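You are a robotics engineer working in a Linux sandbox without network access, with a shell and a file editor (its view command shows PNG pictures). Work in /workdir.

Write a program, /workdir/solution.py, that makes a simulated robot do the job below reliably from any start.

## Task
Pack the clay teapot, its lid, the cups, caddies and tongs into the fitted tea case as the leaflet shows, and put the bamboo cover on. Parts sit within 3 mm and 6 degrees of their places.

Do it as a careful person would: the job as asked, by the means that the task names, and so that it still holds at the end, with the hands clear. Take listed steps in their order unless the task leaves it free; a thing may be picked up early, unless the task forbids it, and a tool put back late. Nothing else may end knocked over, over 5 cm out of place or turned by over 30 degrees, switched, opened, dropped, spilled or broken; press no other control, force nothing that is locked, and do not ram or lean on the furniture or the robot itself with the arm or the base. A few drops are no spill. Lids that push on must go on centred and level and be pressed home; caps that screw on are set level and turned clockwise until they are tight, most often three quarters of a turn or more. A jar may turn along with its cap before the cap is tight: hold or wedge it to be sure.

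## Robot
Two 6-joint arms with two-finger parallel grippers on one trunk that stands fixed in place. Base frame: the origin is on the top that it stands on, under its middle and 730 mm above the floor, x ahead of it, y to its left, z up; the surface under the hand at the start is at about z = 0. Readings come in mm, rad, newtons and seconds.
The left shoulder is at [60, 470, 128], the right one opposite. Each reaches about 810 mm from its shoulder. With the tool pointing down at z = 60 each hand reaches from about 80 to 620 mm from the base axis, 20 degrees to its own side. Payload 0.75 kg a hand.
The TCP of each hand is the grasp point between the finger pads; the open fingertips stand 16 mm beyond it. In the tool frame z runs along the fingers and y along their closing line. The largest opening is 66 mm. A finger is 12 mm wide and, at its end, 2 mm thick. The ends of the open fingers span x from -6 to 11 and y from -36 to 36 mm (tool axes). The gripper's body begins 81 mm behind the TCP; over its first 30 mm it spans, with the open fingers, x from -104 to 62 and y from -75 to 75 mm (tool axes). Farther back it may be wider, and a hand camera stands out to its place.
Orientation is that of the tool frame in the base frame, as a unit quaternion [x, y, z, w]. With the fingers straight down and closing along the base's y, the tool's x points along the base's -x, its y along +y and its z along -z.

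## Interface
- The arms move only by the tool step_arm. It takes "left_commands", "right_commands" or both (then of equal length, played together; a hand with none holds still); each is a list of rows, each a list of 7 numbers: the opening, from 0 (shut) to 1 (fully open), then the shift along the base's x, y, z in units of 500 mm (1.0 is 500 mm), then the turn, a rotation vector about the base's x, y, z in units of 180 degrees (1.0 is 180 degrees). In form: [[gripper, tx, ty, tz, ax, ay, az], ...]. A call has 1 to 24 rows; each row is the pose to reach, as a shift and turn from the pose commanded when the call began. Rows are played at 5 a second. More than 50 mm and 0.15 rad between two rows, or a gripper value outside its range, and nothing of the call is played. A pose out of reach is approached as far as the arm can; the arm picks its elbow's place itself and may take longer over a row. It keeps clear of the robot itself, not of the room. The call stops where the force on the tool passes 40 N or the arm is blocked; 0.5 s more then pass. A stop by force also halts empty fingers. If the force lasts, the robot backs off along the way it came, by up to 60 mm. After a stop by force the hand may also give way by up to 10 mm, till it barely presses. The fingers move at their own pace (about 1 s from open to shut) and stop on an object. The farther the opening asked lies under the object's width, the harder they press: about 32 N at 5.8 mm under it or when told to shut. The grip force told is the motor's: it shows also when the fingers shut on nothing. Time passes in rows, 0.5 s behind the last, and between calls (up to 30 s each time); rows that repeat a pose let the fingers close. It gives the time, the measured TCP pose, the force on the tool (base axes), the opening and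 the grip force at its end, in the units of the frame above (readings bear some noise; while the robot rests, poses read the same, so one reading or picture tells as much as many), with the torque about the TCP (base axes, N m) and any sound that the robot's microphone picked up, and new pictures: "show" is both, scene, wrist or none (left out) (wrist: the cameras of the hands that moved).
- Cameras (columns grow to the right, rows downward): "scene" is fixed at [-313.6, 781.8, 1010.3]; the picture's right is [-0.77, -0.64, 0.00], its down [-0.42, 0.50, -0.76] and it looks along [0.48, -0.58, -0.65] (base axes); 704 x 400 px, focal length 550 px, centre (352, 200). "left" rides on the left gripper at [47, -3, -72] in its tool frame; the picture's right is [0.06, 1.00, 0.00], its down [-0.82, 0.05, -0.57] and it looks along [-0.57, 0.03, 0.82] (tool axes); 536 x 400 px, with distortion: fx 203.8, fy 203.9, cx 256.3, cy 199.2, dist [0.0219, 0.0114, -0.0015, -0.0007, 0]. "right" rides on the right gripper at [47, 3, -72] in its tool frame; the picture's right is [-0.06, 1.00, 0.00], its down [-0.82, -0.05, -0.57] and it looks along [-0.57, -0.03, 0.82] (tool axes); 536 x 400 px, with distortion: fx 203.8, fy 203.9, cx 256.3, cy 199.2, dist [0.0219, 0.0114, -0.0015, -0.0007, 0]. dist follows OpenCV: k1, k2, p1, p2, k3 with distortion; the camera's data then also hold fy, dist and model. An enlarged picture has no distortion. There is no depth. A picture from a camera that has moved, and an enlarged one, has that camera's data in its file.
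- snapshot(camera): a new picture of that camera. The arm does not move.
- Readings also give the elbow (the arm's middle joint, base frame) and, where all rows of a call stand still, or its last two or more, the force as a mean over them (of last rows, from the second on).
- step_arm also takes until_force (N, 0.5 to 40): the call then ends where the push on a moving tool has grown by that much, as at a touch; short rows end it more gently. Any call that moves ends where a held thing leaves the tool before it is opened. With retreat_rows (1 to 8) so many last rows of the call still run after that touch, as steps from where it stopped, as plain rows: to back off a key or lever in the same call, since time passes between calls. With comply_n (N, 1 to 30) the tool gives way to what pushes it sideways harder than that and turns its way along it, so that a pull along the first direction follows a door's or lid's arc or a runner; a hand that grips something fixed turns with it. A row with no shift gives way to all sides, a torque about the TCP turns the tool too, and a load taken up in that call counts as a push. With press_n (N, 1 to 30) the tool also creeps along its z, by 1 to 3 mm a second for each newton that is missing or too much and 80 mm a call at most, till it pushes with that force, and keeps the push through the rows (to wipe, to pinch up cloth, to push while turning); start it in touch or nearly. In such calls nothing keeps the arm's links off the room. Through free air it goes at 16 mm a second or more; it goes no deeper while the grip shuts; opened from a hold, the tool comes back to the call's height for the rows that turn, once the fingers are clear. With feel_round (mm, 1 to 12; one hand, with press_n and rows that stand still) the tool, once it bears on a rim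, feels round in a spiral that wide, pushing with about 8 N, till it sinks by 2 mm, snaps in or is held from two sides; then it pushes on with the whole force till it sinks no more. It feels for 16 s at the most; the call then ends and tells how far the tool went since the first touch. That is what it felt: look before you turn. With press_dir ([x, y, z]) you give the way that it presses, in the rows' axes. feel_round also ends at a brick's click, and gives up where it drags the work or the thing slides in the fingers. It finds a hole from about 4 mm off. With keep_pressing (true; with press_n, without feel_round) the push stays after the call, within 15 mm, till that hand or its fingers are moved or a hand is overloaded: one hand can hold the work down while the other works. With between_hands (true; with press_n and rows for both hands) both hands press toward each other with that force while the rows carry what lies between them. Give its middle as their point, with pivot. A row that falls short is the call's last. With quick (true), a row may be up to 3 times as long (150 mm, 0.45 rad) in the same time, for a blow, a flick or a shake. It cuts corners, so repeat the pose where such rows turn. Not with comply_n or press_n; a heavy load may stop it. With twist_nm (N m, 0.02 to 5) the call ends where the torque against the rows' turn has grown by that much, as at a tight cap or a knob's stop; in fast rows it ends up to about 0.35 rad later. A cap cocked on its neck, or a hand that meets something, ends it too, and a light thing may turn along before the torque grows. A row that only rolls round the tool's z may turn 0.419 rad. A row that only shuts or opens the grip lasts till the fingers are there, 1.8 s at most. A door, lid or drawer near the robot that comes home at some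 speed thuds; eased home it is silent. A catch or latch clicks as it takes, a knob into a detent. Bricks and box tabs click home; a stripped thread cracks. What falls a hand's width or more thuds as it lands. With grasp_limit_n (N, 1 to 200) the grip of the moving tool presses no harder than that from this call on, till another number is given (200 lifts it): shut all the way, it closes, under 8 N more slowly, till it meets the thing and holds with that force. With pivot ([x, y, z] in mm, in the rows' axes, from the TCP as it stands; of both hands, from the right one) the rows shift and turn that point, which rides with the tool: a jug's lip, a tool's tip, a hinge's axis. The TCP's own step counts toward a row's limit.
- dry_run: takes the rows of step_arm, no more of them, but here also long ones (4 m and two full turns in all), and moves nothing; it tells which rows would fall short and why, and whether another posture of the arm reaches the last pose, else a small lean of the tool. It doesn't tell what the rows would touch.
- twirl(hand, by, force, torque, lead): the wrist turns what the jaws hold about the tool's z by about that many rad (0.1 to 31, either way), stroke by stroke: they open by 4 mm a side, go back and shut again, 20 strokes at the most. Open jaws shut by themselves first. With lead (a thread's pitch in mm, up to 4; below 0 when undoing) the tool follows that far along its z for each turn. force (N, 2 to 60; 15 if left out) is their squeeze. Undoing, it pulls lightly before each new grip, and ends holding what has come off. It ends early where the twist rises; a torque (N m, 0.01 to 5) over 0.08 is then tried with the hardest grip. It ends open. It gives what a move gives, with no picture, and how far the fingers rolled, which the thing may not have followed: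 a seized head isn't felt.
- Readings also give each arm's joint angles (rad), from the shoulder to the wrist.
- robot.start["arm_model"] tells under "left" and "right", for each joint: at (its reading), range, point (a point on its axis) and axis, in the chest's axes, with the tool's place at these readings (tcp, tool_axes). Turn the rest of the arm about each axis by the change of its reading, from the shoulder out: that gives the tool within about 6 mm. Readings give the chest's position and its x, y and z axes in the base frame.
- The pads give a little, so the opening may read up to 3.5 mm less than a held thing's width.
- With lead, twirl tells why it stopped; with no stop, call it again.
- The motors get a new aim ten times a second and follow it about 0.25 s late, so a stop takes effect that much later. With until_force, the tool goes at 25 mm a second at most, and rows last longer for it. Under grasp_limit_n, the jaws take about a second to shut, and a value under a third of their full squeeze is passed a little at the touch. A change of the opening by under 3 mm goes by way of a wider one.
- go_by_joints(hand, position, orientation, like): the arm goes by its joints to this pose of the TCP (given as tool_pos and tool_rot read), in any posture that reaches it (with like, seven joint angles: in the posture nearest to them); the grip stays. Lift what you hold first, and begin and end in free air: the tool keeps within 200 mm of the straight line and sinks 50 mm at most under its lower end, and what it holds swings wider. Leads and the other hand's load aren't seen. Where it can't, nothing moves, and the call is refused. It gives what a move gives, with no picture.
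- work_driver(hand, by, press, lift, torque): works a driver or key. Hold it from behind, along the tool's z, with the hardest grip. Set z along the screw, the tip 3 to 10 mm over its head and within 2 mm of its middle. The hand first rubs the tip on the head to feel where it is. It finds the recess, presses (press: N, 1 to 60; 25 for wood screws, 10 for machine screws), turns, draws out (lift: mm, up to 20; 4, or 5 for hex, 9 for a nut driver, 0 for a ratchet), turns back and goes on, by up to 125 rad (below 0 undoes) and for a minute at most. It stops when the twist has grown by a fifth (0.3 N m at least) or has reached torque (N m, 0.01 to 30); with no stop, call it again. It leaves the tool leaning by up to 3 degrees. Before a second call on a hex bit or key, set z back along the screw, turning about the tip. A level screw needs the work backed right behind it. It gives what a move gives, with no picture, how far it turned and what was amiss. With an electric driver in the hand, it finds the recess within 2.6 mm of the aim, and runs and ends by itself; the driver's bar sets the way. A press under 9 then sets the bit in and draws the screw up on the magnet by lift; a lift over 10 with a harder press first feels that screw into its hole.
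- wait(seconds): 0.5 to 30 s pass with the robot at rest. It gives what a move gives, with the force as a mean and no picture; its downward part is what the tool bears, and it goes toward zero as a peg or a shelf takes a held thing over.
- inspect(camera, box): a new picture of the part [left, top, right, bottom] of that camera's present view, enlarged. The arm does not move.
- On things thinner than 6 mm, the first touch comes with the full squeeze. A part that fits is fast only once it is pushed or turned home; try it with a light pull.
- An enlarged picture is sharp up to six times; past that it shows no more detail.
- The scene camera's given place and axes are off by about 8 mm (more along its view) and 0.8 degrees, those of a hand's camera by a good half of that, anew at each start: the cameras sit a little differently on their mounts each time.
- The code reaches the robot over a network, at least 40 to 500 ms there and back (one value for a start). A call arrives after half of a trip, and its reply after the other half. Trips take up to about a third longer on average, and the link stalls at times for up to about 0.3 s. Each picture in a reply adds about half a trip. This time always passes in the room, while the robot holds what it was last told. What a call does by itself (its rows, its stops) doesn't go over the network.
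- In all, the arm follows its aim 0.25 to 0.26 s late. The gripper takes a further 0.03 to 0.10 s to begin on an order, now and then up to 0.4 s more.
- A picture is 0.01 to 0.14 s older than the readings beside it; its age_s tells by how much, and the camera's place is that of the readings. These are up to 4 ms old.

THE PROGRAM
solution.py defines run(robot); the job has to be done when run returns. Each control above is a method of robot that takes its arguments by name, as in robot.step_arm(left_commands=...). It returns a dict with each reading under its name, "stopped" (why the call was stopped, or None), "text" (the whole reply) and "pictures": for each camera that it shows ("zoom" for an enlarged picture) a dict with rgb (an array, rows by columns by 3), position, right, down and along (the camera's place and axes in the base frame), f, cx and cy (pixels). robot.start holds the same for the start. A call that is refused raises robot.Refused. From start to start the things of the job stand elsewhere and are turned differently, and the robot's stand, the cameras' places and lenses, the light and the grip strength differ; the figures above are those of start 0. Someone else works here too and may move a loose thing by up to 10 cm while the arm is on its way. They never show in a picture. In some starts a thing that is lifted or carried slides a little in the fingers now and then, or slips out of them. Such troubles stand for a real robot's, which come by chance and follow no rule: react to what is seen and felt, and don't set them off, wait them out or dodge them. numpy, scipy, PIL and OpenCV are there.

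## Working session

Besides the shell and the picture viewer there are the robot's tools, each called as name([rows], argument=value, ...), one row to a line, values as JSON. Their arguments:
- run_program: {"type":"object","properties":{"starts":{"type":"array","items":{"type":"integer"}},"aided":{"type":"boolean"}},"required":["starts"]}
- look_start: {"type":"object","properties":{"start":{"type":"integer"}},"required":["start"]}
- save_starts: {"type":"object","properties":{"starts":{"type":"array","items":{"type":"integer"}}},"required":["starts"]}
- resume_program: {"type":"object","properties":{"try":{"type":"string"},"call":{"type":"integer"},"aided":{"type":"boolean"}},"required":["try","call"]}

Start 0 reads:
time: 0.0
left_tool_pos: [346.4, 75.4, 215.4]
left_tool_rot: [0.0, 1.0, 0.006, -0.004]
left_ft_force: [1.0, 0.0, -0.3]
left_ft_torque: [0.0, 0.0, 0.02]
left_grip_width: 66.1
left_gripper_force: 0.1
left_joint angles: [0.942, 0.497, 0.0, 0.901, 0.002, 1.759, 0.942]
left_elbow: [174.8, 312.0, 362.9]
right_tool_pos: [282.9, -213.2, 322.2]
right_tool_rot: [-0.002, 1.0, -0.004, -0.003]
right_ft_force: [0.3, 0.8, 0.2]
right_ft_torque: [0.02, -0.03, -0.01]
right_grip_width: 66.1
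right_gripper_force: 0.2
right_joint angles: [0.857, -0.009, 0.0, 1.264, 0.0, 1.897, 0.853]
right_elbow: [97.0, -427.2, 429.0]
chest position: [0.1, 0.0, 127.9]
chest axes: [[1.0, 0.0004, 0.0], [-0.0004, 1.0, 0.0], [0.0, 0.0, 1.0]]
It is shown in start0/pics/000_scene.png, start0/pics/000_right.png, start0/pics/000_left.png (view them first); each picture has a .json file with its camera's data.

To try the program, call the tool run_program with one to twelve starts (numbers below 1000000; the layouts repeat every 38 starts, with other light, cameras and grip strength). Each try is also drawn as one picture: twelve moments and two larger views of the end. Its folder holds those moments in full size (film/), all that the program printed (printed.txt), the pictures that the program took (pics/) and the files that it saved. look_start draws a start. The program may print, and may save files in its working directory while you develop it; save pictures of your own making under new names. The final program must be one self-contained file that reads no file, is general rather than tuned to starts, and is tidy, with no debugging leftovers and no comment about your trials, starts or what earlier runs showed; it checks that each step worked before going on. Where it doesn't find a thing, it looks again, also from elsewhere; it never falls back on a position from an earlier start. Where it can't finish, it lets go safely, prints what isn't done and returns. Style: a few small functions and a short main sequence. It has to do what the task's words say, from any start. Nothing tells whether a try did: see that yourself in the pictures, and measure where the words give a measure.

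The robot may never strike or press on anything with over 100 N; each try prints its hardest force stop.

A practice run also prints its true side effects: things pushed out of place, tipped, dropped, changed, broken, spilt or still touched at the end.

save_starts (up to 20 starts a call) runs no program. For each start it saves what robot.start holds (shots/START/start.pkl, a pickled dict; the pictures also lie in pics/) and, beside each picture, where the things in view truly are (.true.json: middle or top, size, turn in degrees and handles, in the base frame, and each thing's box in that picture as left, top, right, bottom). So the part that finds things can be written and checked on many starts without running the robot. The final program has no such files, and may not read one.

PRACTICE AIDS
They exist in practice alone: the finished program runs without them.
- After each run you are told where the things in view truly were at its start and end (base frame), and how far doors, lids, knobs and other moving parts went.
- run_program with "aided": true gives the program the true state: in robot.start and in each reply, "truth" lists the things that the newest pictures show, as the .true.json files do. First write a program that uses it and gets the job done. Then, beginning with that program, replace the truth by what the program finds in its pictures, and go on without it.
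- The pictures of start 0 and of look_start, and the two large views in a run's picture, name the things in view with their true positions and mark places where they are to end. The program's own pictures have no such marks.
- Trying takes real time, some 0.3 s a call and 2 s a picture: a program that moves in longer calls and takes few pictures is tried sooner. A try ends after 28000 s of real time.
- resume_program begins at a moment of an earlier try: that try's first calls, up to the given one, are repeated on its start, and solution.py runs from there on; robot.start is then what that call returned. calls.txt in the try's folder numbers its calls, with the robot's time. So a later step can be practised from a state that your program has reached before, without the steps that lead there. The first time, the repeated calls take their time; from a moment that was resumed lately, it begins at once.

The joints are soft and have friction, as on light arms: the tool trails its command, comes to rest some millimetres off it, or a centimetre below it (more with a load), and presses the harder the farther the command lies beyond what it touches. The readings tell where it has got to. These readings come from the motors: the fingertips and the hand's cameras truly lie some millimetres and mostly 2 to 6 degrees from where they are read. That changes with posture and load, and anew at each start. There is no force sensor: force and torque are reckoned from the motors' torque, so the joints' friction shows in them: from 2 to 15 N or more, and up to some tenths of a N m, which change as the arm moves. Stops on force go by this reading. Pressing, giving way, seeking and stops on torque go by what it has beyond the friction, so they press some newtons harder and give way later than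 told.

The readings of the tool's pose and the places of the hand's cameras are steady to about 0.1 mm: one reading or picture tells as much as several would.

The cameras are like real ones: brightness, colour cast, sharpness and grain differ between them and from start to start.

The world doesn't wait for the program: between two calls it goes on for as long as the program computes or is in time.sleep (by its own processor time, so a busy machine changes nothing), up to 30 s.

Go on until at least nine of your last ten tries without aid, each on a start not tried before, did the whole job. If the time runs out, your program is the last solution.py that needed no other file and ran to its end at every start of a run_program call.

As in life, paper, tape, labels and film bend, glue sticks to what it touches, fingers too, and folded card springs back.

```bash
cd /workdir; ls -laR . | head -50; cat start0/pics/*.json; nproc; free -g; python3 -c "import cv2, scipy, numpy; print(cv2.__version__, scipy.__version__, numpy.__version__)"; pip list 2>/dev/null
```

```text
.:
total 16
drwxr-xr-x  4 agent agent 4096 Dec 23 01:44 .
drwxr-xr-x 22 root  root  4096 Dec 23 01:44 ..
drwxr-xr-x  2 agent agent 4096 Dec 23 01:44 pics
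drwxr-xr-x  3 agent agent 4096 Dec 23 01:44 start0

./pics:
total 8
drwxr-xr-x 2 agent agent 4096 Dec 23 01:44 .
drwxr-xr-x 4 agent agent 4096 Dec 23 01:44 ..

./start0:
total 12
drwxr-xr-x 3 agent agent 4096 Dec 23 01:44 .
drwxr-xr-x 4 agent agent 4096 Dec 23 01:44 ..
drwxr-xr-x 2 agent agent 4096 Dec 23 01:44 pics

./start0/pics:
total 980
drwxr-xr-x 2 agent agent   4096 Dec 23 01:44 .
drwxr-xr-x 3 agent agent   4096 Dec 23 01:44 ..
-rw-r--r-- 1 agent agent    271 Jan  1  1970 000_left.json
-rw-r--r-- 1 agent agent 249915 Jan  1  1970 000_left.png
-rw-r--r-- 1 agent agent    274 Jan  1  1970 000_right.json
-rw-r--r-- 1 agent agent 330110 Jan  1  1970 000_right.png
-rw-r--r-- 1 agent agent    195 Jan  1  1970 000_scene.json
-rw-r--r-- 1 agent agent 396802 Jan  1  1970 000_scene.png
{"position": [299.4, 71.1, 286.7], "right": [-0.06, 0.9981, 0.0106], "down": [0.8218, 0.0433, 0.5682], "along": [0.5666, 0.0429, -0.8229], "f": 203.8, "cx": 256.3, "cy": 199.2, "fy": 203.9, "dist": [0.0219, 0.0114, -0.0015, -0.0007, 0], "model": "radial", "age_s": 0.113}{"position": [236.3, -209.3, 393.7], "right": [0.0564, 0.9983, -0.01], "down": [0.8202, -0.0407, 0.5706], "along": [0.5692, -0.0404, -0.8212], "f": 203.8, "cx": 256.3, "cy": 199.2, "fy": 203.9, "dist": [0.0219, 0.0114, -0.0015, -0.0007, 0], "model": "radial", "age_s": 0.13}{"position": [-313.6, 781.8, 1010.3], "right": [-0.7697, -0.6384, 0.0], "down": [-0.4171, 0.503, -0.757], "along": [0.4832, -0.5827, -0.6534], "f": 549.5, "cx": 352.0, "cy": 200.0, "age_s": 0.13}2
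               total        used        free      shared  buff/cache   available
Mem:               3           0           3           0           0           3
Swap:              0           0           0
4.12.0 1.16.1 2.3.5
```

View /workdir/start0/pics/000_scene.png

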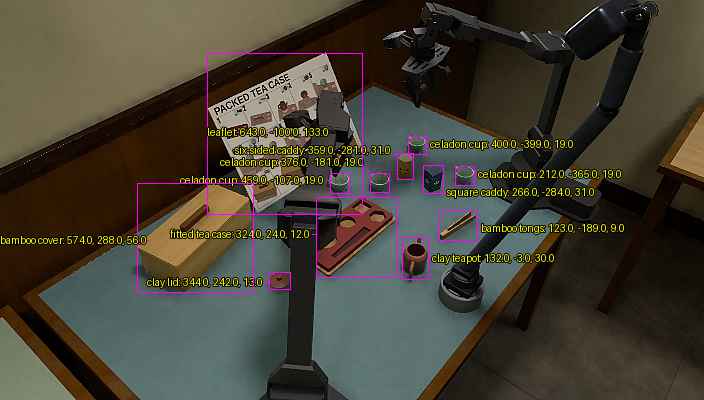

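View /workdir/start0/pics/000_right.png

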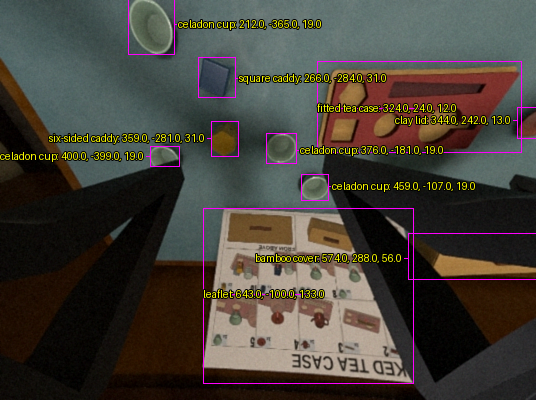

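View /workdir/start0/pics/000_left.png

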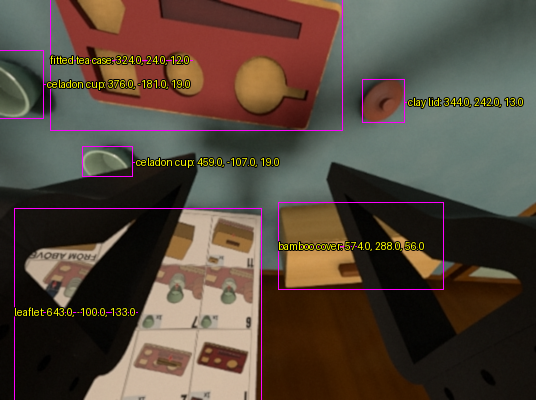

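save_starts(starts=[0,1,2,3,4,5,6,7,8,9,10,11,12,13,14,15,16,17,18,19])

```text
shots/0: start.pkl, pics/000_scene.true.json, pics/000_right.true.json, pics/000_left.true.json
shots/1: start.pkl, pics/000_scene.true.json, pics/000_right.true.json, pics/000_left.true.json
shots/2: start.pkl, pics/000_scene.true.json, pics/000_right.true.json, pics/000_left.true.json
shots/3: start.pkl, pics/000_scene.true.json, pics/000_right.true.json, pics/000_left.true.json
shots/4: start.pkl, pics/000_scene.true.json, pics/000_right.true.json, pics/000_left.true.json
shots/5: start.pkl, pics/000_scene.true.json, pics/000_right.true.json, pics/000_left.true.json
shots/6: start.pkl, pics/000_scene.true.json, pics/000_right.true.json, pics/000_left.true.json
shots/7: start.pkl, pics/000_scene.true.json, pics/000_right.true.json, pics/000_left.true.json
shots/8: start.pkl, pics/000_scene.true.json, pics/000_right.true.json, pics/000_left.true.json
shots/9: start.pkl, pics/000_scene.true.json, pics/000_right.true.json, pics/000_left.true.json
shots/10: start.pkl, pics/000_scene.true.json, pics/000_right.true.json, pics/000_left.true.json
shots/11: start.pkl, pics/000_scene.true.json, pics/000_right.true.json, pics/000_left.true.json
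shots/12: start.pkl, pics/000_scene.true.json, pics/000_right.true.json, pics/000_left.true.json
shots/13: start.pkl, pics/000_scene.true.json, pics/000_right.true.json, pics/000_left.true.json
shots/14: start.pkl, pics/000_scene.true.json, pics/000_right.true.json, pics/000_left.true.json
shots/15: start.pkl, pics/000_scene.true.json, pics/000_right.true.json, pics/000_left.true.json
shots/16: start.pkl, pics/000_scene.true.json, pics/000_right.true.json, pics/000_left.true.json
shots/17: start.pkl, pics/000_scene.true.json, pics/000_right.true.json, pics/000_left.true.json
shots/18: start.pkl, pics/000_scene.true.json, pics/000_right.true.json, pics/000_left.true.json
shots/19: start.pkl, pics/000_scene.true.json, pics/000_right.true.json, pics/000_left.true.json
```

look_start(start=1)

```text
time: 0.0
left_tool_pos: [289.7, 10.4, 214.6]
left_tool_rot: [0.001, 1.0, 0.006, -0.003]
left_ft_force: [0.1, 0.2, -0.4]
left_ft_torque: [0.03, -0.02, -0.02]
left_grip_width: 66.0
left_gripper_force: 0.0
left_joint angles: [1.107, 0.648, 0.0, 0.642, 0.0, 1.866, 1.105]
left_elbow: [162.0, 266.1, 330.8]
right_tool_pos: [297.4, -294.9, 317.2]
right_tool_rot: [-0.001, 1.0, -0.003, -0.003]
right_ft_force: [-0.4, -0.8, 0.0]
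right_ft_torque: [0.0, 0.01, 0.0]
right_grip_width: 66.0
right_gripper_force: 0.1
right_joint angles: [0.637, -0.168, 0.0, 1.457, 0.0, 1.862, 0.634]
right_elbow: [67.1, -465.1, 434.0]
chest position: [0.1, -0.1, 128.1]
chest axes: [[1.0, 0.0, 0.0], [0.0, 1.0, 0.0], [0.0, 0.0, 1.0]]
pictures: runs/002_start1/pics/000_scene.png, runs/002_start1/pics/000_right.png, runs/002_start1/pics/000_left.png
```

```bash
cd /workdir; ls -R shots/0 runs; cat shots/0/pics/000_scene.true.json; echo; python3 -c "
import pickle
d=pickle.load(open('shots/0/start.pkl','rb'))
for k,v in d.items():
    if k=='pictures':
        for c,p in v.items(): print(c,{a:(b if a!='rgb' else b.shape) for a,b in p.items()})
    else: print(k,repr(v))
"
```

```text
runs:
002_start1

runs/002_start1:
pics

runs/002_start1/pics:
000_left.json
000_left.png
000_right.json
000_right.png
000_scene.json
000_scene.png

shots/0:
pics
start.pkl

shots/0/pics:
000_left.json
000_left.png
000_left.true.json
000_right.json
000_right.png
000_right.true.json
000_scene.json
000_scene.png
000_scene.true.json
{"time_s": 0.0, "things": [{"name": "fitted tea case", "centre": [324.0, 24.0, 12.0], "size": [264.0, 124.0, 24.0], "yaw": -91.0, "tilt": 0, "foot_top_z": [0.0, 24.0], "box": [316, 197, 396, 277]}, {"name": "bamboo tongs", "centre": [123.0, -189.0, 9.0], "size": [130.0, 20.0, 18.0], "yaw": -99.0, "tilt": 0, "foot_top_z": [0.0, 18.0], "box": [439, 211, 477, 240]}, {"name": "clay teapot", "centre": [132.0, -3.0, 30.0], "size": [107.0, 58.0, 60.0], "yaw": -67.0, "tilt": 0, "foot_top_z": [0.0, 60.0], "box": [402, 237, 428, 279]}, {"name": "clay lid", "centre": [344.0, 242.0, 13.0], "size": [49.0, 49.0, 26.0], "yaw": -128.0, "tilt": 0, "foot_top_z": [0.0, 26.0], "box": [269, 272, 290, 289]}, {"name": "celadon cup", "centre":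 [459.0, -107.0, 19.0], "size": [55.0, 55.0, 38.0], "yaw": 0.0, "tilt": 0, "foot_top_z": [0.0, 38.0], "box": [330, 173, 349, 193]}, {"name": "celadon cup", "centre": [400.0, -399.0, 19.0], "size": [55.0, 55.0, 38.0], "yaw": 33.0, "tilt": 0, "foot_top_z": [0.0, 38.0], "box": [408, 136, 426, 154]}, {"name": "celadon cup", "centre": [212.0, -365.0, 19.0], "size": [55.0, 55.0, 38.0], "yaw": 44.0, "tilt": 0, "foot_top_z": [0.0, 38.0], "box": [455, 166, 474, 185]}, {"name": "celadon cup", "centre": [376.0, -181.0, 19.0], "size": [55.0, 55.0, 38.0], "yaw": 173.0, "tilt": 0, "foot_top_z": [0.0, 38.0], "box": [370, 173, 389, 192]}, {"name": "square caddy", "centre": [266.0, -284.0, 31.0], "size": [38.0, 38.0, 62.0], "yaw": 160.0, "tilt": 0, "foot_top_z": [0.0, 62.0], "box": [423, 165, 443, 193]}, {"name": "six-sided caddy", "centre": [359.0, -281.0, 31.0], "size": [44.0, 38.0, 62.0], "yaw": 176.0, "tilt": 0, "foot_top_z": [0.0, 62.0], "box": [397, 153, 413, 179]}, {"name": "bamboo cover", "centre": [574.0, 288.0, 56.0], "size": [264.0, 124.0, 111.0], "yaw": -80.0, "tilt": 0, "foot_top_z": [0.0, 111.0], "box": [137, 183, 253, 292]}, {"name": "leaflet", "centre": [643.0, -100.0, 133.0], "size": [420.0, 193.0, 265.0], "yaw": -93.0, "tilt": 0, "foot_top_z": [0.0, 265.0], "box": [207, 53, 362, 214]}]}
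stopped None
text 'time: 0.0\nleft_tool_pos: [346.4, 75.4, 215.4]\nleft_tool_rot: [0.0, 1.0, 0.006, -0.004]\nleft_ft_force: [1.0, 0.0, -0.3]\nleft_ft_torque: [0.0, 0.0, 0.02]\nleft_grip_width: 66.1\nleft_gripper_force: 0.1\nleft_joint angles: [0.942, 0.497, 0.0, 0.901, 0.002, 1.759, 0.942]\nleft_elbow: [174.8, 312.0, 362.9]\nright_tool_pos: [282.9, -213.2, 322.2]\nright_tool_rot: [-0.002, 1.0, -0.004, -0.003]\nright_ft_force: [0.3, 0.8, 0.2]\nright_ft_torque: [0.02, -0.03, -0.01]\nright_grip_width: 66.1\nright_gripper_force: 0.2\nright_joint angles: [0.857, -0.009, 0.0, 1.264, 0.0, 1.897, 0.853]\nright_elbow: [97.0, -427.2, 429.0]\nchest position: [0.1, 0.0, 127.9]\nchest axes: [[1.0, 0.0004, 0.0], [-0.0004, 1.0, 0.0], [0.0, 0.0, 1.0]]'
time 0.0
left_tool_pos [346.4, 75.4, 215.4]
left_tool_rot [0.0, 1.0, 0.006, -0.004]
left_ft_force [1.0, 0.0, -0.3]
left_ft_torque [0.0, 0.0, 0.02]
left_grip_width 66.1
left_gripper_force 0.1
left_joint angles [0.942, 0.497, 0.0, 0.901, 0.002, 1.759, 0.942]
left_elbow [174.8, 312.0, 362.9]
right_tool_pos [282.9, -213.2, 322.2]
right_tool_rot [-0.002, 1.0, -0.004, -0.003]
right_ft_force [0.3, 0.8, 0.2]
right_ft_torque [0.02, -0.03, -0.01]
right_grip_width 66.1
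right_gripper_force 0.2
right_joint angles [0.857, -0.009, 0.0, 1.264, 0.0, 1.897, 0.853]
right_elbow [97.0, -427.2, 429.0]
chest position [0.1, 0.0, 127.9]
chest axes [[1.0, 0.0004, 0.0], [-0.0004, 1.0, 0.0], [0.0, 0.0, 1.0]]
scene {'position': array([-313.6,  781.8, 1010.3]), 'right': array([-0.7697, -0.6384,  0.    ]), 'down': array([-0.4171,  0.503 , -0.757 ]), 'along': array([ 0.4832, -0.5827, -0.6534]), 'f': 549.5, 'cx': 352.0, 'cy': 200.0, 'age_s': 0.13, 'rgb': (400, 704, 3)}
right {'position': array([ 236.3, -209.3,  393.7]), 'right': array([ 0.0564,  0.9983, -0.01  ]), 'down': array([ 0.8202, -0.0407,  0.5706]), 'along': array([ 0.5692, -0.0404, -0.8212]), 'f': 203.8, 'cx': 256.3, 'cy': 199.2, 'fy': 203.9, 'dist': array([ 0.0219,  0.0114, -0.0015, -0.0007,  0.    ]), 'model': 'radial', 'age_s': 0.13, 'rgb': (400, 536, 3)}
left {'position': array([299.4,  71.1, 286.7]), 'right': array([-0.06  ,  0.9981,  0.0106]), 'down': array([0.8218, 0.0433, 0.5682]), 'along': array([ 0.5666,  0.0429, -0.8229]), 'f': 203.8, 'cx': 256.3, 'cy': 199.2, 'fy': 203.9, 'dist': array([ 0.0219,  0.0114, -0.0015, -0.0007,  0.    ]), 'model': 'radial', 'age_s': 0.113, 'rgb': (400, 536, 3)}
arm_model {'left': {'at': [0.94283, 0.49655, 0.0, 0.90146, 0.00105, 1.75894, 0.94178], 'range': [[-3.05433, 3.05433], [-1.81514, 1.22173], [0.0, 0.0], [0.03491, 3.10669], [-3.05433, 3.05433], [-1.8326, 2.19911], [-3.05433, 3.05433]], 'point': [[60.0, 470.0, -48.0], [60.0, 470.0, 0.0], [60.0, 470.0, 0.0], [174.7, 312.0, 235.4], [290.5, 152.5, 269.8], [348.4, 72.8, 287.0], [347.3, 74.1, 182.3]], 'axis': [[0.0, 0.0, -1.0], [0.8092, 0.5875, 0.0], [0.0, 0.0, 0.0], [0.8092, 0.5875, 0.0], [-0.5788, 0.7971, -0.172], [0.8093, 0.5874, -0.0011], [0.0099, -0.0117, 0.9999]], 'slides': [False, False, False, False, False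, False, False], 'tcp': [346.5, 75.2, 87.3], 'tool_axes': [[-1.0, 0.0004, 0.0091], [0.0005, 0.9999, 0.0117], [-0.0091, 0.0117, -0.9999]]}, 'right': {'at': [0.85626, -0.00855, 0.0, 1.26309, -0.00017, 1.8977, 0.85294], 'range': [[-3.05433, 3.05433], [-1.81514, 1.22173], [0.0, 0.0], [0.03491, 3.10669], [-3.05433, 3.05433], [-1.8326, 2.19911], [-3.05433, 3.05433]], 'point': [[60.0, -470.0, -48.0], [60.0, -470.0, 0.0], [60.0, -470.0, 0.0], [97.3, -427.0, 300.5], [221.9, -283.4, 362.7], [284.1, -211.6, 393.8], [283.4, -212.4, 289.1]], 'axis': [[0.0, 0.0, 1.0], [-0.7554, 0.6552, 0.0], [0.0, 0.0, 0.0], [-0.7554, 0.6552, 0.0], [0.6227, 0.718, 0.311], [-0.7554, 0.6553, -0.0001], [-0.0069, -0.0081, -0.9999]], 'slides': [False, False, False, False, False, False, False], 'tcp': [282.8, -213.2, 194.1], 'tool_axes': [[-1.0, -0.0024, 0.0061], [-0.0025, 1.0, -0.0081], [-0.0061, -0.0081, -0.9999]]}}
```

View /workdir/runs/002_start1/pics/000_scene.png

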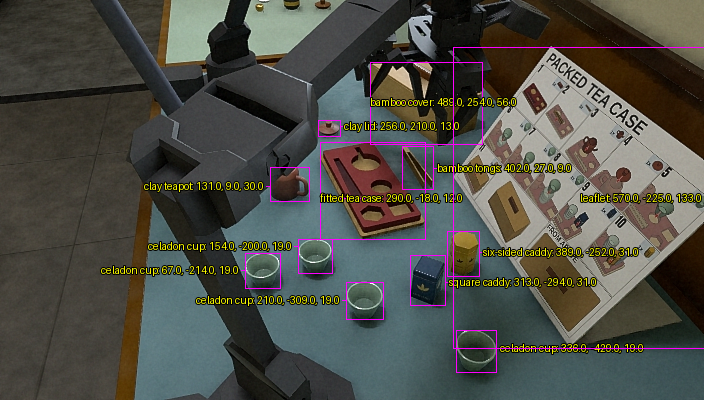

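save_starts(starts=[20,21,22,23,24,25,26,27,28,29,30,31,32,33,34,35,36,37])

```text
shots/20: start.pkl, pics/000_scene.true.json, pics/000_right.true.json, pics/000_left.true.json
shots/21: start.pkl, pics/000_scene.true.json, pics/000_right.true.json, pics/000_left.true.json
shots/22: start.pkl, pics/000_scene.true.json, pics/000_right.true.json, pics/000_left.true.json
shots/23: start.pkl, pics/000_scene.true.json, pics/000_right.true.json, pics/000_left.true.json
shots/24: start.pkl, pics/000_scene.true.json, pics/000_right.true.json, pics/000_left.true.json
shots/25: start.pkl, pics/000_scene.true.json, pics/000_right.true.json, pics/000_left.true.json
shots/26: start.pkl, pics/000_scene.true.json, pics/000_right.true.json, pics/000_left.true.json
shots/27: start.pkl, pics/000_scene.true.json, pics/000_right.true.json, pics/000_left.true.json
shots/28: start.pkl, pics/000_scene.true.json, pics/000_right.true.json, pics/000_left.true.json
shots/29: start.pkl, pics/000_scene.true.json, pics/000_right.true.json, pics/000_left.true.json
shots/30: start.pkl, pics/000_scene.true.json, pics/000_right.true.json, pics/000_left.true.json
shots/31: start.pkl, pics/000_scene.true.json, pics/000_right.true.json, pics/000_left.true.json
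shots/32: start.pkl, pics/000_scene.true.json, pics/000_right.true.json, pics/000_left.true.json
shots/33: start.pkl, pics/000_scene.true.json, pics/000_right.true.json, pics/000_left.true.json
shots/34: start.pkl, pics/000_scene.true.json, pics/000_right.true.json, pics/000_left.true.json
shots/35: start.pkl, pics/000_scene.true.json, pics/000_right.true.json, pics/000_left.true.json
shots/36: start.pkl, pics/000_scene.true.json, pics/000_right.true.json, pics/000_left.true.json
shots/37: start.pkl, pics/000_scene.true.json, pics/000_right.true.json, pics/000_left.true.json
```

```bash
cd /workdir; mkdir -p dev; cat > dev/mont.py <<'E'
import pickle, json, numpy as np, cv2
ims=[]
for s in range(38):
    d=pickle.load(open(f'shots/{s}/start.pkl','rb'))
    p=d['pictures']['scene']
    print(s,'cam',p['position'],'f',p['f'],p['rgb'].shape,'dist' in p, 'L',d['left_tool_pos'],'R',d['right_tool_pos'], d['chest position'], d['pictures']['left']['f'],d['pictures']['left']['rgb'].shape, d['arm_model']['left']['point'][1], d['arm_model']['right']['point'][1])
    im=cv2.resize(p['rgb'][:,:,::-1],(528,300)).copy()
    cv2.putText(im,str(s),(5,25),0,0.9,(0,255,255),2)
    ims.append(im)
ims+= [np.zeros_like(ims[0])]*10
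for k in range(4):
    g=ims[k*12:k*12+12]
    cv2.imwrite(f'dev/m{k}.png',np.vstack([np.hstack(g[i*3:i*3+3]) for i in range(4)]))
E
python3 dev/mont.py
```

```text
0 cam [-313.6  781.8 1010.3] f 549.5 (400, 704, 3) False L [346.4, 75.4, 215.4] R [282.9, -213.2, 322.2] [0.1, 0.0, 127.9] 203.8 (400, 536, 3) [60.0, 470.0, 0.0] [60.0, -470.0, 0.0]
1 cam [  71.1 -806.7  642.6] f 533.6 (400, 704, 3) False L [289.7, 10.4, 214.6] R [297.4, -294.9, 317.2] [0.1, -0.1, 128.1] 203.8 (400, 536, 3) [60.0, 470.0, 0.0] [60.0, -470.0, 0.0]
2 cam [-449.  -739.4  896.7] f 549.5 (400, 704, 3) False L [337.2, 337.1, 241.6] R [289.7, -5.2, 215.1] [0.0, -0.1, 127.9] 203.8 (400, 536, 3) [60.0, 470.0, 0.0] [60.0, -470.0, 0.0]
3 cam [-433.  -847.1 1438.6] f 549.5 (400, 704, 3) False L [343.7, 86.8, 215.7] R [368.1, -198.9, 217.2] [0.0, -0.0, 127.9] 203.8 (400, 536, 3) [60.0, 470.0, 0.0] [60.0, -470.0, 0.0]
4 cam [-168.  -719.1 1183.4] f 549.5 (400, 704, 3) False L [334.4, 117.4, 216.3] R [315.6, -162.0, 216.9] [-0.1, -0.1, 128.0] 203.8 (400, 536, 3) [60.0, 470.0, 0.0] [60.0, -470.0, 0.0]
5 cam [-380.9 -883.8 1314.4] f 549.5 (400, 704, 3) False L [282.3, 214.9, 295.5] R [289.9, -7.5, 214.0] [-0.1, 0.2, 127.9] 203.8 (400, 536, 3) [60.0, 470.0, 0.0] [60.0, -470.0, 0.0]
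6 cam [-316.8  467.4  691.3] f 544.8 (400, 704, 3) False L [349.7, 58.3, 215.0] R [364.4, -204.7, 216.7] [0.1, 0.0, 127.8] 203.8 (400, 536, 3) [60.0, 470.0, 0.0] [60.0, -470.0, 0.0]
7 cam [-202.2 -461.1  918. ] f 413.0 (400, 704, 3) False L [337.7, 107.2, 216.2] R [395.8, -470.3, 214.5] [0.0, -0.0, 127.9] 203.8 (400, 536, 3) [60.0, 470.0, 0.0] [60.0, -470.0, 0.0]
8 cam [-605.7 1509.6 1405.6] f 549.5 (400, 704, 3) False L [349.7, 58.4, 215.6] R [299.4, -189.9, 294.3] [0.0, -0.1, 127.9] 203.8 (400, 536, 3) [60.0, 470.0, 0.0] [60.0, -470.0, 0.0]
9 cam [  84.8 -503.9  974.4] f 454.6 (400, 704, 3) False L [424.6, 399.1, 242.9] R [395.7, -470.7, 204.7] [0.2, 0.0, 128.0] 203.8 (400, 536, 3) [60.0, 470.0, 0.0] [60.0, -470.0, 0.0]
10 cam [-429.1 -839.3  875.5] f 549.5 (400, 704, 3) False L [285.5, 209.6, 299.6] R [341.8, -92.8, 241.2] [0.0, 0.1, 128.0] 203.8 (400, 536, 3) [60.0, 470.0, 0.0] [60.0, -470.0, 0.0]
11 cam [-390.9  778.6  835.9] f 549.5 (400, 704, 3) False L [346.3, 74.2, 214.9] R [300.3, -187.8, 249.2] [0.1, -0.2, 128.0] 203.8 (400, 536, 3) [60.0, 470.0, 0.0] [60.0, -470.0, 0.0]
12 cam [-248.  -884.2 1438.3] f 549.5 (400, 704, 3) False L [295.8, 195.5, 284.9] R [330.1, -127.3, 215.9] [0.1, 0.0, 128.0] 203.8 (400, 536, 3) [60.0, 470.0, 0.0] [60.0, -470.0, 0.0]
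13 cam [-312.4 -851.5 1478.2] f 549.5 (400, 704, 3) False L [418.6, 308.6, 216.5] R [347.2, -69.9, 214.9] [-0.1, 0.1, 128.0] 203.8 (400, 536, 3) [60.0, 470.0, 0.0] [60.0, -470.0, 0.0]
14 cam [-408.1  814.4  855.2] f 549.5 (400, 704, 3) False L [339.4, 104.0, 245.9] R [308.3, -174.7, 249.3] [0.1, -0.0, 127.9] 203.8 (400, 536, 3) [60.0, 470.0, 0.0] [60.0, -470.0, 0.0]
15 cam [ -834.1 -1277.6  1460.5] f 549.5 (400, 704, 3) False L [341.2, 95.4, 216.7] R [301.4, -186.0, 282.5] [0.0, 0.0, 128.2] 203.8 (400, 536, 3) [60.0, 470.0, 0.0] [60.0, -470.0, 0.0]
16 cam [ -334.5 -1139.5  1113.1] f 549.5 (400, 704, 3) False L [368.3, 266.8, 217.3] R [351.9, -39.3, 213.9] [-0.1, 0.1, 127.9] 203.8 (400, 536, 3) [60.0, 470.0, 0.0] [60.0, -470.0, 0.0]
17 cam [-200.3  426.6  775.7] f 549.5 (400, 704, 3) False L [344.4, 83.5, 215.1] R [301.7, -185.9, 297.0] [0.1, -0.1, 128.0] 203.8 (400, 536, 3) [60.0, 470.0, 0.0] [60.0, -470.0, 0.0]
18 cam [-131.9 -655.9 1167.6] f 549.5 (400, 704, 3) False L [330.2, 128.8, 215.3] R [318.8, -155.3, 251.2] [0.0, -0.0, 128.0] 203.8 (400, 536, 3) [60.0, 470.0, 0.0] [60.0, -470.0, 0.0]
19 cam [-328.7  992.7 1455.4] f 549.5 (400, 704, 3) False L [355.6, 220.6, 216.9] R [326.5, -137.7, 216.1] [0.1, -0.0, 127.9] 203.8 (400, 536, 3) [60.0, 470.0, 0.0] [60.0, -470.0, 0.0]
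20 cam [-227.3 -662.5 1211.3] f 549.5 (400, 704, 3) False L [347.4, 72.2, 242.2] R [394.6, -279.6, 217.4] [0.1, 0.0, 128.1] 203.8 (400, 536, 3) [60.0, 470.0, 0.0] [60.0, -470.0, 0.0]
21 cam [-260.4 -668.1 1122.3] f 549.5 (400, 704, 3) False L [333.9, 253.3, 268.2] R [343.7, -86.5, 239.6] [0.1, 0.1, 127.9] 203.8 (400, 536, 3) [60.0, 470.0, 0.0] [60.0, -470.0, 0.0]
22 cam [  47.7 -713.3  681.6] f 438.7 (400, 704, 3) False L [316.3, 159.2, 237.5] R [347.2, -70.0, 215.0] [-0.1, -0.1, 128.1] 203.8 (400, 536, 3) [60.0, 470.0, 0.0] [60.0, -470.0, 0.0]
23 cam [ -213.6 -1037.6   776.4] f 549.5 (400, 704, 3) False L [342.3, 91.6, 215.2] R [310.0, -171.8, 254.5] [-0.1, 0.0, 128.2] 203.8 (400, 536, 3) [60.0, 470.0, 0.0] [60.0, -470.0, 0.0]
24 cam [ 110.5 -552.8  897.5] f 549.5 (400, 704, 3) False L [307.0, 177.7, 278.8] R [326.1, -139.2, 264.7] [-0.0, -0.1, 128.0] 203.8 (400, 536, 3) [60.0, 470.0, 0.0] [60.0, -470.0, 0.0]
25 cam [-437.5 -744.3 1513.7] f 549.5 (400, 704, 3) False L [332.0, 123.8, 215.6] R [312.8, -166.1, 240.6] [-0.0, 0.0, 128.0] 203.8 (400, 536, 3) [60.0, 470.0, 0.0] [60.0, -470.0, 0.0]
26 cam [-168.7 -560.2  843.5] f 474.5 (400, 704, 3) False L [305.0, 181.4, 271.2] R [287.8, -38.7, 268.2] [-0.1, 0.1, 128.0] 203.8 (400, 536, 3) [60.0, 470.0, 0.0] [60.0, -470.0, 0.0]
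27 cam [ 177.7 -718.5  788.2] f 398.6 (400, 704, 3) False L [341.7, 95.5, 216.9] R [322.4, -145.5, 217.7] [0.1, 0.1, 127.9] 203.8 (400, 536, 3) [60.0, 470.0, 0.0] [60.0, -470.0, 0.0]
28 cam [-556.4  861.6  812.6] f 549.5 (400, 704, 3) False L [374.0, 189.3, 217.7] R [324.3, -142.0, 217.4] [-0.1, 0.2, 128.0] 203.8 (400, 536, 3) [60.0, 470.0, 0.0] [60.0, -470.0, 0.0]
29 cam [  36.3  192.3 1065.5] f 388.4 (400, 704, 3) False L [377.4, 180.5, 216.3] R [332.0, -123.8, 216.0] [-0.1, 0.1, 128.1] 203.8 (400, 536, 3) [60.0, 470.0, 0.0] [60.0, -470.0, 0.0]
30 cam [163.6 839.7 646.7] f 481.0 (400, 704, 3) False L [296.3, 194.7, 309.4] R [346.3, -74.9, 216.6] [0.1, -0.0, 128.0] 203.8 (400, 536, 3) [60.0, 470.0, 0.0] [60.0, -470.0, 0.0]
31 cam [-333.6 -971.8 1304.9] f 549.5 (400, 704, 3) False L [323.7, 266.0, 277.5] R [289.6, -2.5, 215.1] [-0.1, 0.1, 127.9] 203.8 (400, 536, 3) [60.0, 470.0, 0.0] [60.0, -470.0, 0.0]
32 cam [-280.  -684.6 1055.4] f 549.5 (400, 704, 3) False L [312.2, 168.3, 288.1] R [349.8, -55.5, 214.9] [0.0, 0.0, 127.8] 203.8 (400, 536, 3) [60.0, 470.0, 0.0] [60.0, -470.0, 0.0]
33 cam [-572.2 -981.1 1167.8] f 549.5 (400, 704, 3) False L [292.8, 199.9, 310.8] R [351.9, -42.9, 215.4] [0.0, -0.1, 127.9] 203.8 (400, 536, 3) [60.0, 470.0, 0.0] [60.0, -470.0, 0.0]
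34 cam [-316.6  673.7 1042.6] f 549.5 (400, 704, 3) False L [365.2, 204.0, 216.2] R [321.0, -150.6, 216.8] [-0.0, 0.1, 128.1] 203.8 (400, 536, 3) [60.0, 470.0, 0.0] [60.0, -470.0, 0.0]
35 cam [ -39.1 -951.1  859.5] f 549.5 (400, 704, 3) False L [334.3, 117.1, 236.5] R [321.3, -148.5, 216.3] [0.0, -0.2, 128.1] 203.8 (400, 536, 3) [60.0, 470.0, 0.0] [60.0, -470.0, 0.0]
36 cam [-247.2  698.5 1086.3] f 549.5 (400, 704, 3) False L [337.9, 106.4, 216.4] R [274.5, -93.1, 277.3] [0.1, 0.2, 128.0] 203.8 (400, 536, 3) [60.0, 470.0, 0.0] [60.0, -470.0, 0.0]
37 cam [-236.  -532.6  829.1] f 549.5 (400, 704, 3) False L [289.9, 12.0, 214.6] R [362.2, -294.7, 256.6] [-0.1, 0.0, 128.0] 203.8 (400, 536, 3) [60.0, 470.0, 0.0] [60.0, -470.0, 0.0]
```

View /workdir/dev/m0.png

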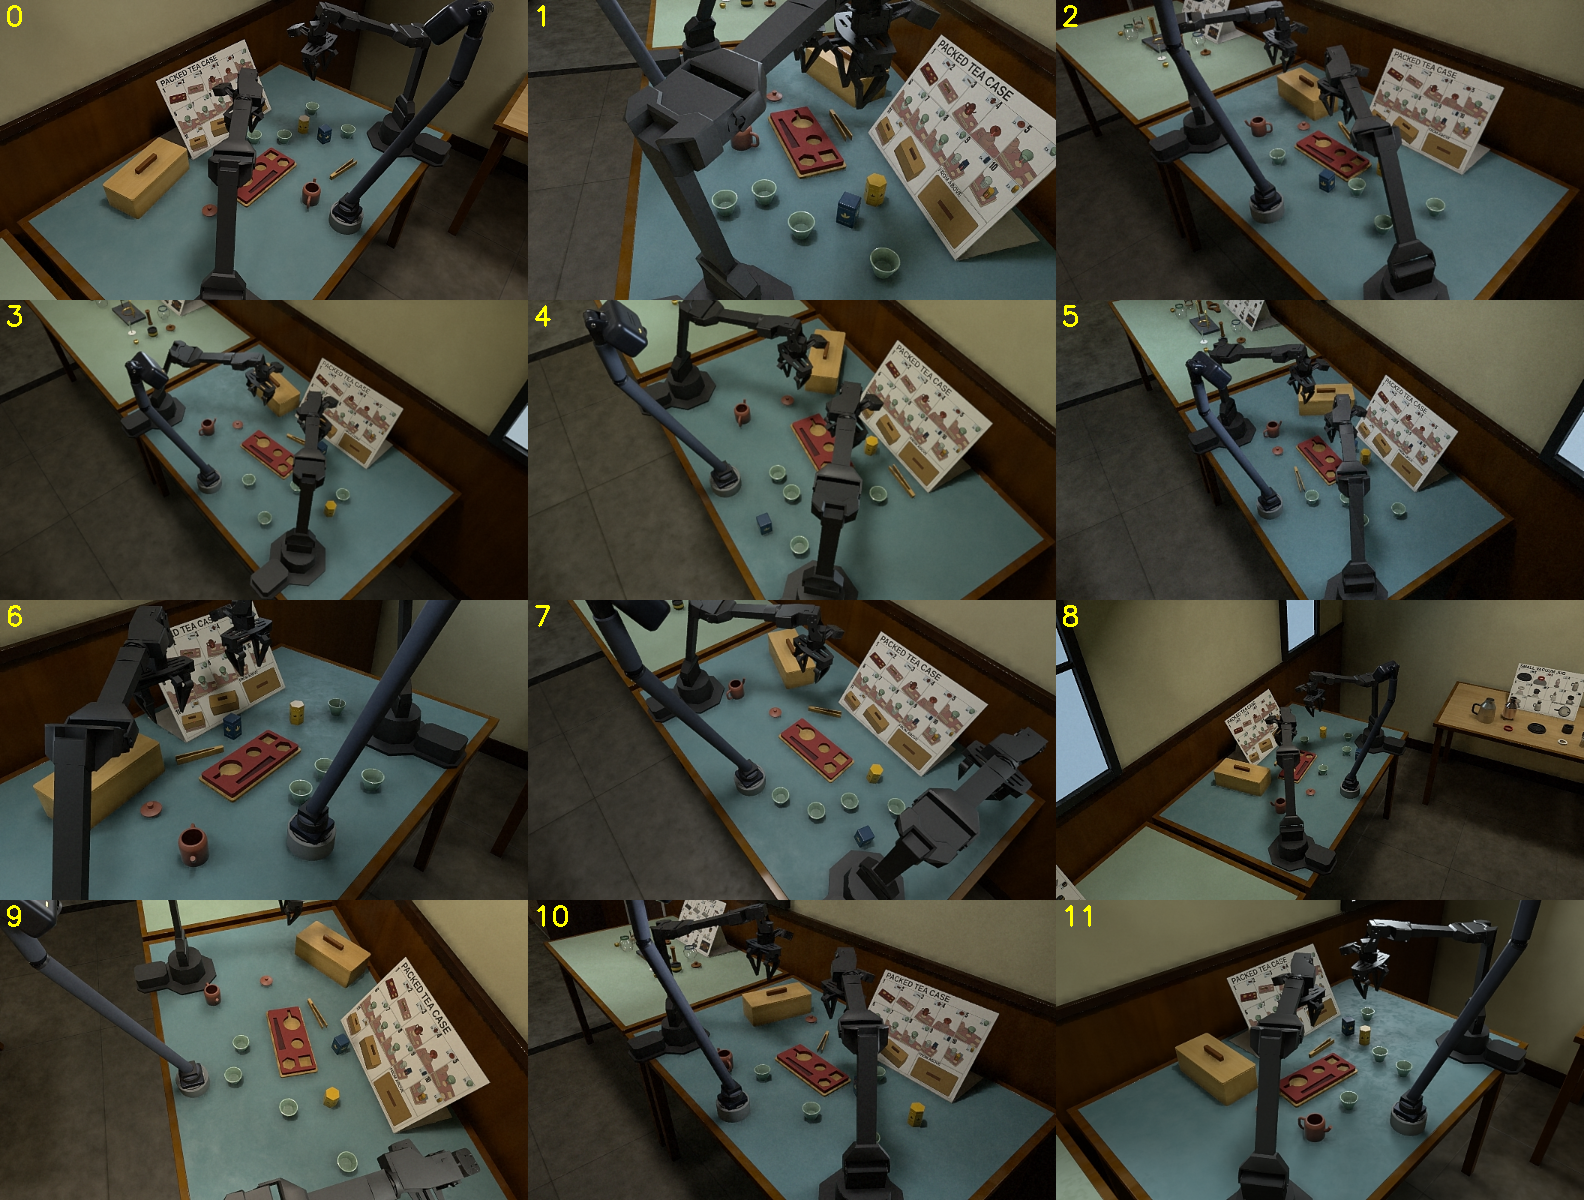

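```bash
cd /workdir; cat > dev/lay.py <<'E'
import pickle, json, numpy as np, cv2, collections
def things(s):
    out={}
    for c in ('scene','left','right'):
        for t in json.load(open(f'shots/{s}/pics/000_{c}.true.json'))['things']:
            out[(t['name'],tuple(t['centre']))]=t
    return list(out.values())
if __name__=='__main__':
  by=collections.defaultdict(list)
  ims=[]
  col={'fitted tea case':(60,60,200),'bamboo tongs':(100,200,230),'clay teapot':(60,80,160),'clay lid':(100,100,255),'celadon cup':(150,220,150),'square caddy':(255,120,60),'six-sided caddy':(0,220,255),'bamboo cover':(60,150,200),'leaflet':(255,255,255)}
  for s in range(38):
    T=things(s)
    im=np.zeros((230,310,3),np.uint8)
    P=lambda x,y:(int(155-y/4),int(215-x/4))
    for t in T:
        by[t['name']].append((s,t))
        c=t['centre'];a=np.radians(t['yaw']);sx,sy=t['size'][:2]
        if 'cup' in t['name'] or 'lid' in t['name']:
            cv2.circle(im,P(*c[:2]),int(sx/8),col[t['name']],1);continue
        pts=[P(c[0]+u*sx/2*np.cos(a)-v*sy/2*np.sin(a),c[1]+u*sx/2*np.sin(a)+v*sy/2*np.cos(a)) for u,v in((1,1),(1,-1),(-1,-1),(-1,1))]
        cv2.polylines(im,[np.array(pts)],True,col.get(t['name'],(128,128,128)))
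        cv2.line(im,P(*c[:2]),P(c[0]+sx/2*np.cos(a),c[1]+sx/2*np.sin(a)),col.get(t['name'],(128,128,128)))
    for p in((60,470),(60,-470),(0,0)): cv2.circle(im,P(*p),10,(128,128,128),-1)
    cv2.putText(im,str(s),(5,20),0,0.6,(0,255,255),1); cv2.rectangle(im,(0,0),(309,229),(70,70,70))
    ims.append(im)
  ims+=[np.zeros_like(ims[0])]*2
  cv2.imwrite('dev/lay.png',np.vstack([np.hstack(ims[i*5:i*5+5]) for i in range(8)]))
  for n,l in by.items():
    c=np.array([t['centre'] for s,t in l]);print(n,len(l),c.min(0),c.max(0),set(tuple(t['size']) for s,t in l) if n!='leaflet' else '', set(k for s,t in l for k in t))
    if 'cup' not in n and 'lid' not in n and 'caddy' not in n: print('  yaw',[int(t['yaw']) for s,t in l])
    for nm,sh in(('L',(60,470)),('R',(60,-470))):
        d=np.hypot(c[:,0]-sh[0],c[:,1]-sh[1]);print('  dist',nm,d.min().round(),d.max().round())
E
python3 dev/lay.py
```

```text
fitted tea case 38 [ 143. -100.   12.] [355. 116.  12.] {(264.0, 124.0, 24.0)} {'tilt', 'centre', 'size', 'name', 'box', 'foot_top_z', 'yaw'}
  yaw [-91, -84, -89, -83, -96, -90, -90, -86, -85, -96, -90, -95, -89, -90, -92, 90, -89, -91, -86, -90, 94, -90, -90, -93, -93, -84, -86, -71, 94, -96, 4, -96, -82, -91, -93, -90, -89, -94]
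  dist L 422.0 621.0
  dist R 423.0 629.0
bamboo tongs 38 [ 123. -296.    9.] [500. 195.   9.] {(130.0, 20.0, 18.0)} {'tilt', 'centre', 'size', 'name', 'box', 'foot_top_z', 'yaw'}
  yaw [-99, -86, -112, -71, 85, -108, 65, -53, -86, -84, -146, -85, 49, -125, 75, -119, -68, 66, 66, 110, 59, 137, -86, -111, -72, -113, -113, 85, -94, -120, -97, 110, 80, 76, -125, 144, -47, -75]
  dist L 401.0 883.0
  dist R 288.0 739.0
clay teapot 38 [40. -3. 30.] [306. 375.  30.] {(107.0, 58.0, 60.0)} {'tilt', 'centre', 'size', 'name', 'box', 'foot_top_z', 'yaw'}
  yaw [-67, 140, 131, 4, 50, 7, 141, 12, 28, -78, 83, -164, 19, 170, 106, 168, 150, -3, 155, 131, 89, -10, -31, 36, 35, 55, 67, -13, 139, 161, -51, -94, -44, -102, 148, -166, -141, -97]
  dist L 161.0 478.0
  dist R 473.0 860.0
clay lid 38 [  89. -133.   13.] [535. 418.  13.] {(49.0, 49.0, 26.0)} {'tilt', 'centre', 'size', 'name', 'box', 'foot_top_z', 'yaw'}
  dist L 209.0 625.0
  dist R 356.0 911.0
celadon cup 152 [  -9. -452.   19.] [488. 222.  19.] {(55.0, 55.0, 38.0)} {'tilt', 'centre', 'size', 'name', 'box', 'foot_top_z', 'yaw'}
  dist L 294.0 950.0
  dist R 141.0 723.0
square caddy 38 [  33. -444.   31.] [488. 151.  31.] {(38.0, 38.0, 62.0)} {'tilt', 'centre', 'size', 'name', 'box', 'foot_top_z', 'yaw'}
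  dist L 352.0 967.0
  dist R 138.0 671.0
six-sided caddy 38 [  84. -462.   31.] [560.  -2.  31.] {(44.0, 38.0, 62.0)} {'tilt', 'centre', 'size', 'name', 'box', 'foot_top_z', 'yaw'}
  dist L 537.0 1016.0
  dist R 174.0 617.0
bamboo cover 38 [389. 171.  56.] [605. 408.  56.] {(264.0, 124.0, 111.0)} {'tilt', 'centre', 'size', 'name', 'box', 'foot_top_z', 'yaw'}
  yaw [-80, 110, 84, -95, 48, -30, -81, -110, 7, -61, -14, 0, -41, -123, -136, -50, -174, -97, -88, -113, 91, -165, -96, 86, -87, 179, -157, -30, -27, -79, 122, -99, -22, 162, -176, -103, -171, 167]
  dist L 367.0 602.0
  dist R 774.0 1006.0
leaflet 38 [ 540. -261.  133.] [646.   3. 133.]  {'tilt', 'centre', 'size', 'name', 'box', 'foot_top_z', 'yaw'}
  yaw [-93, -88, -88, -86, -90, -90, -92, -92, -90, -91, -89, -88, -92, -92, -87, -89, -97, -90, -92, -88, -94, -89, -93, -93, -88, -91, -91, -86, -92, -91, -96, -90, -89, -91, -88, -91, -90, -89]
  dist L 732.0 891.0
  dist R 542.0 744.0
```

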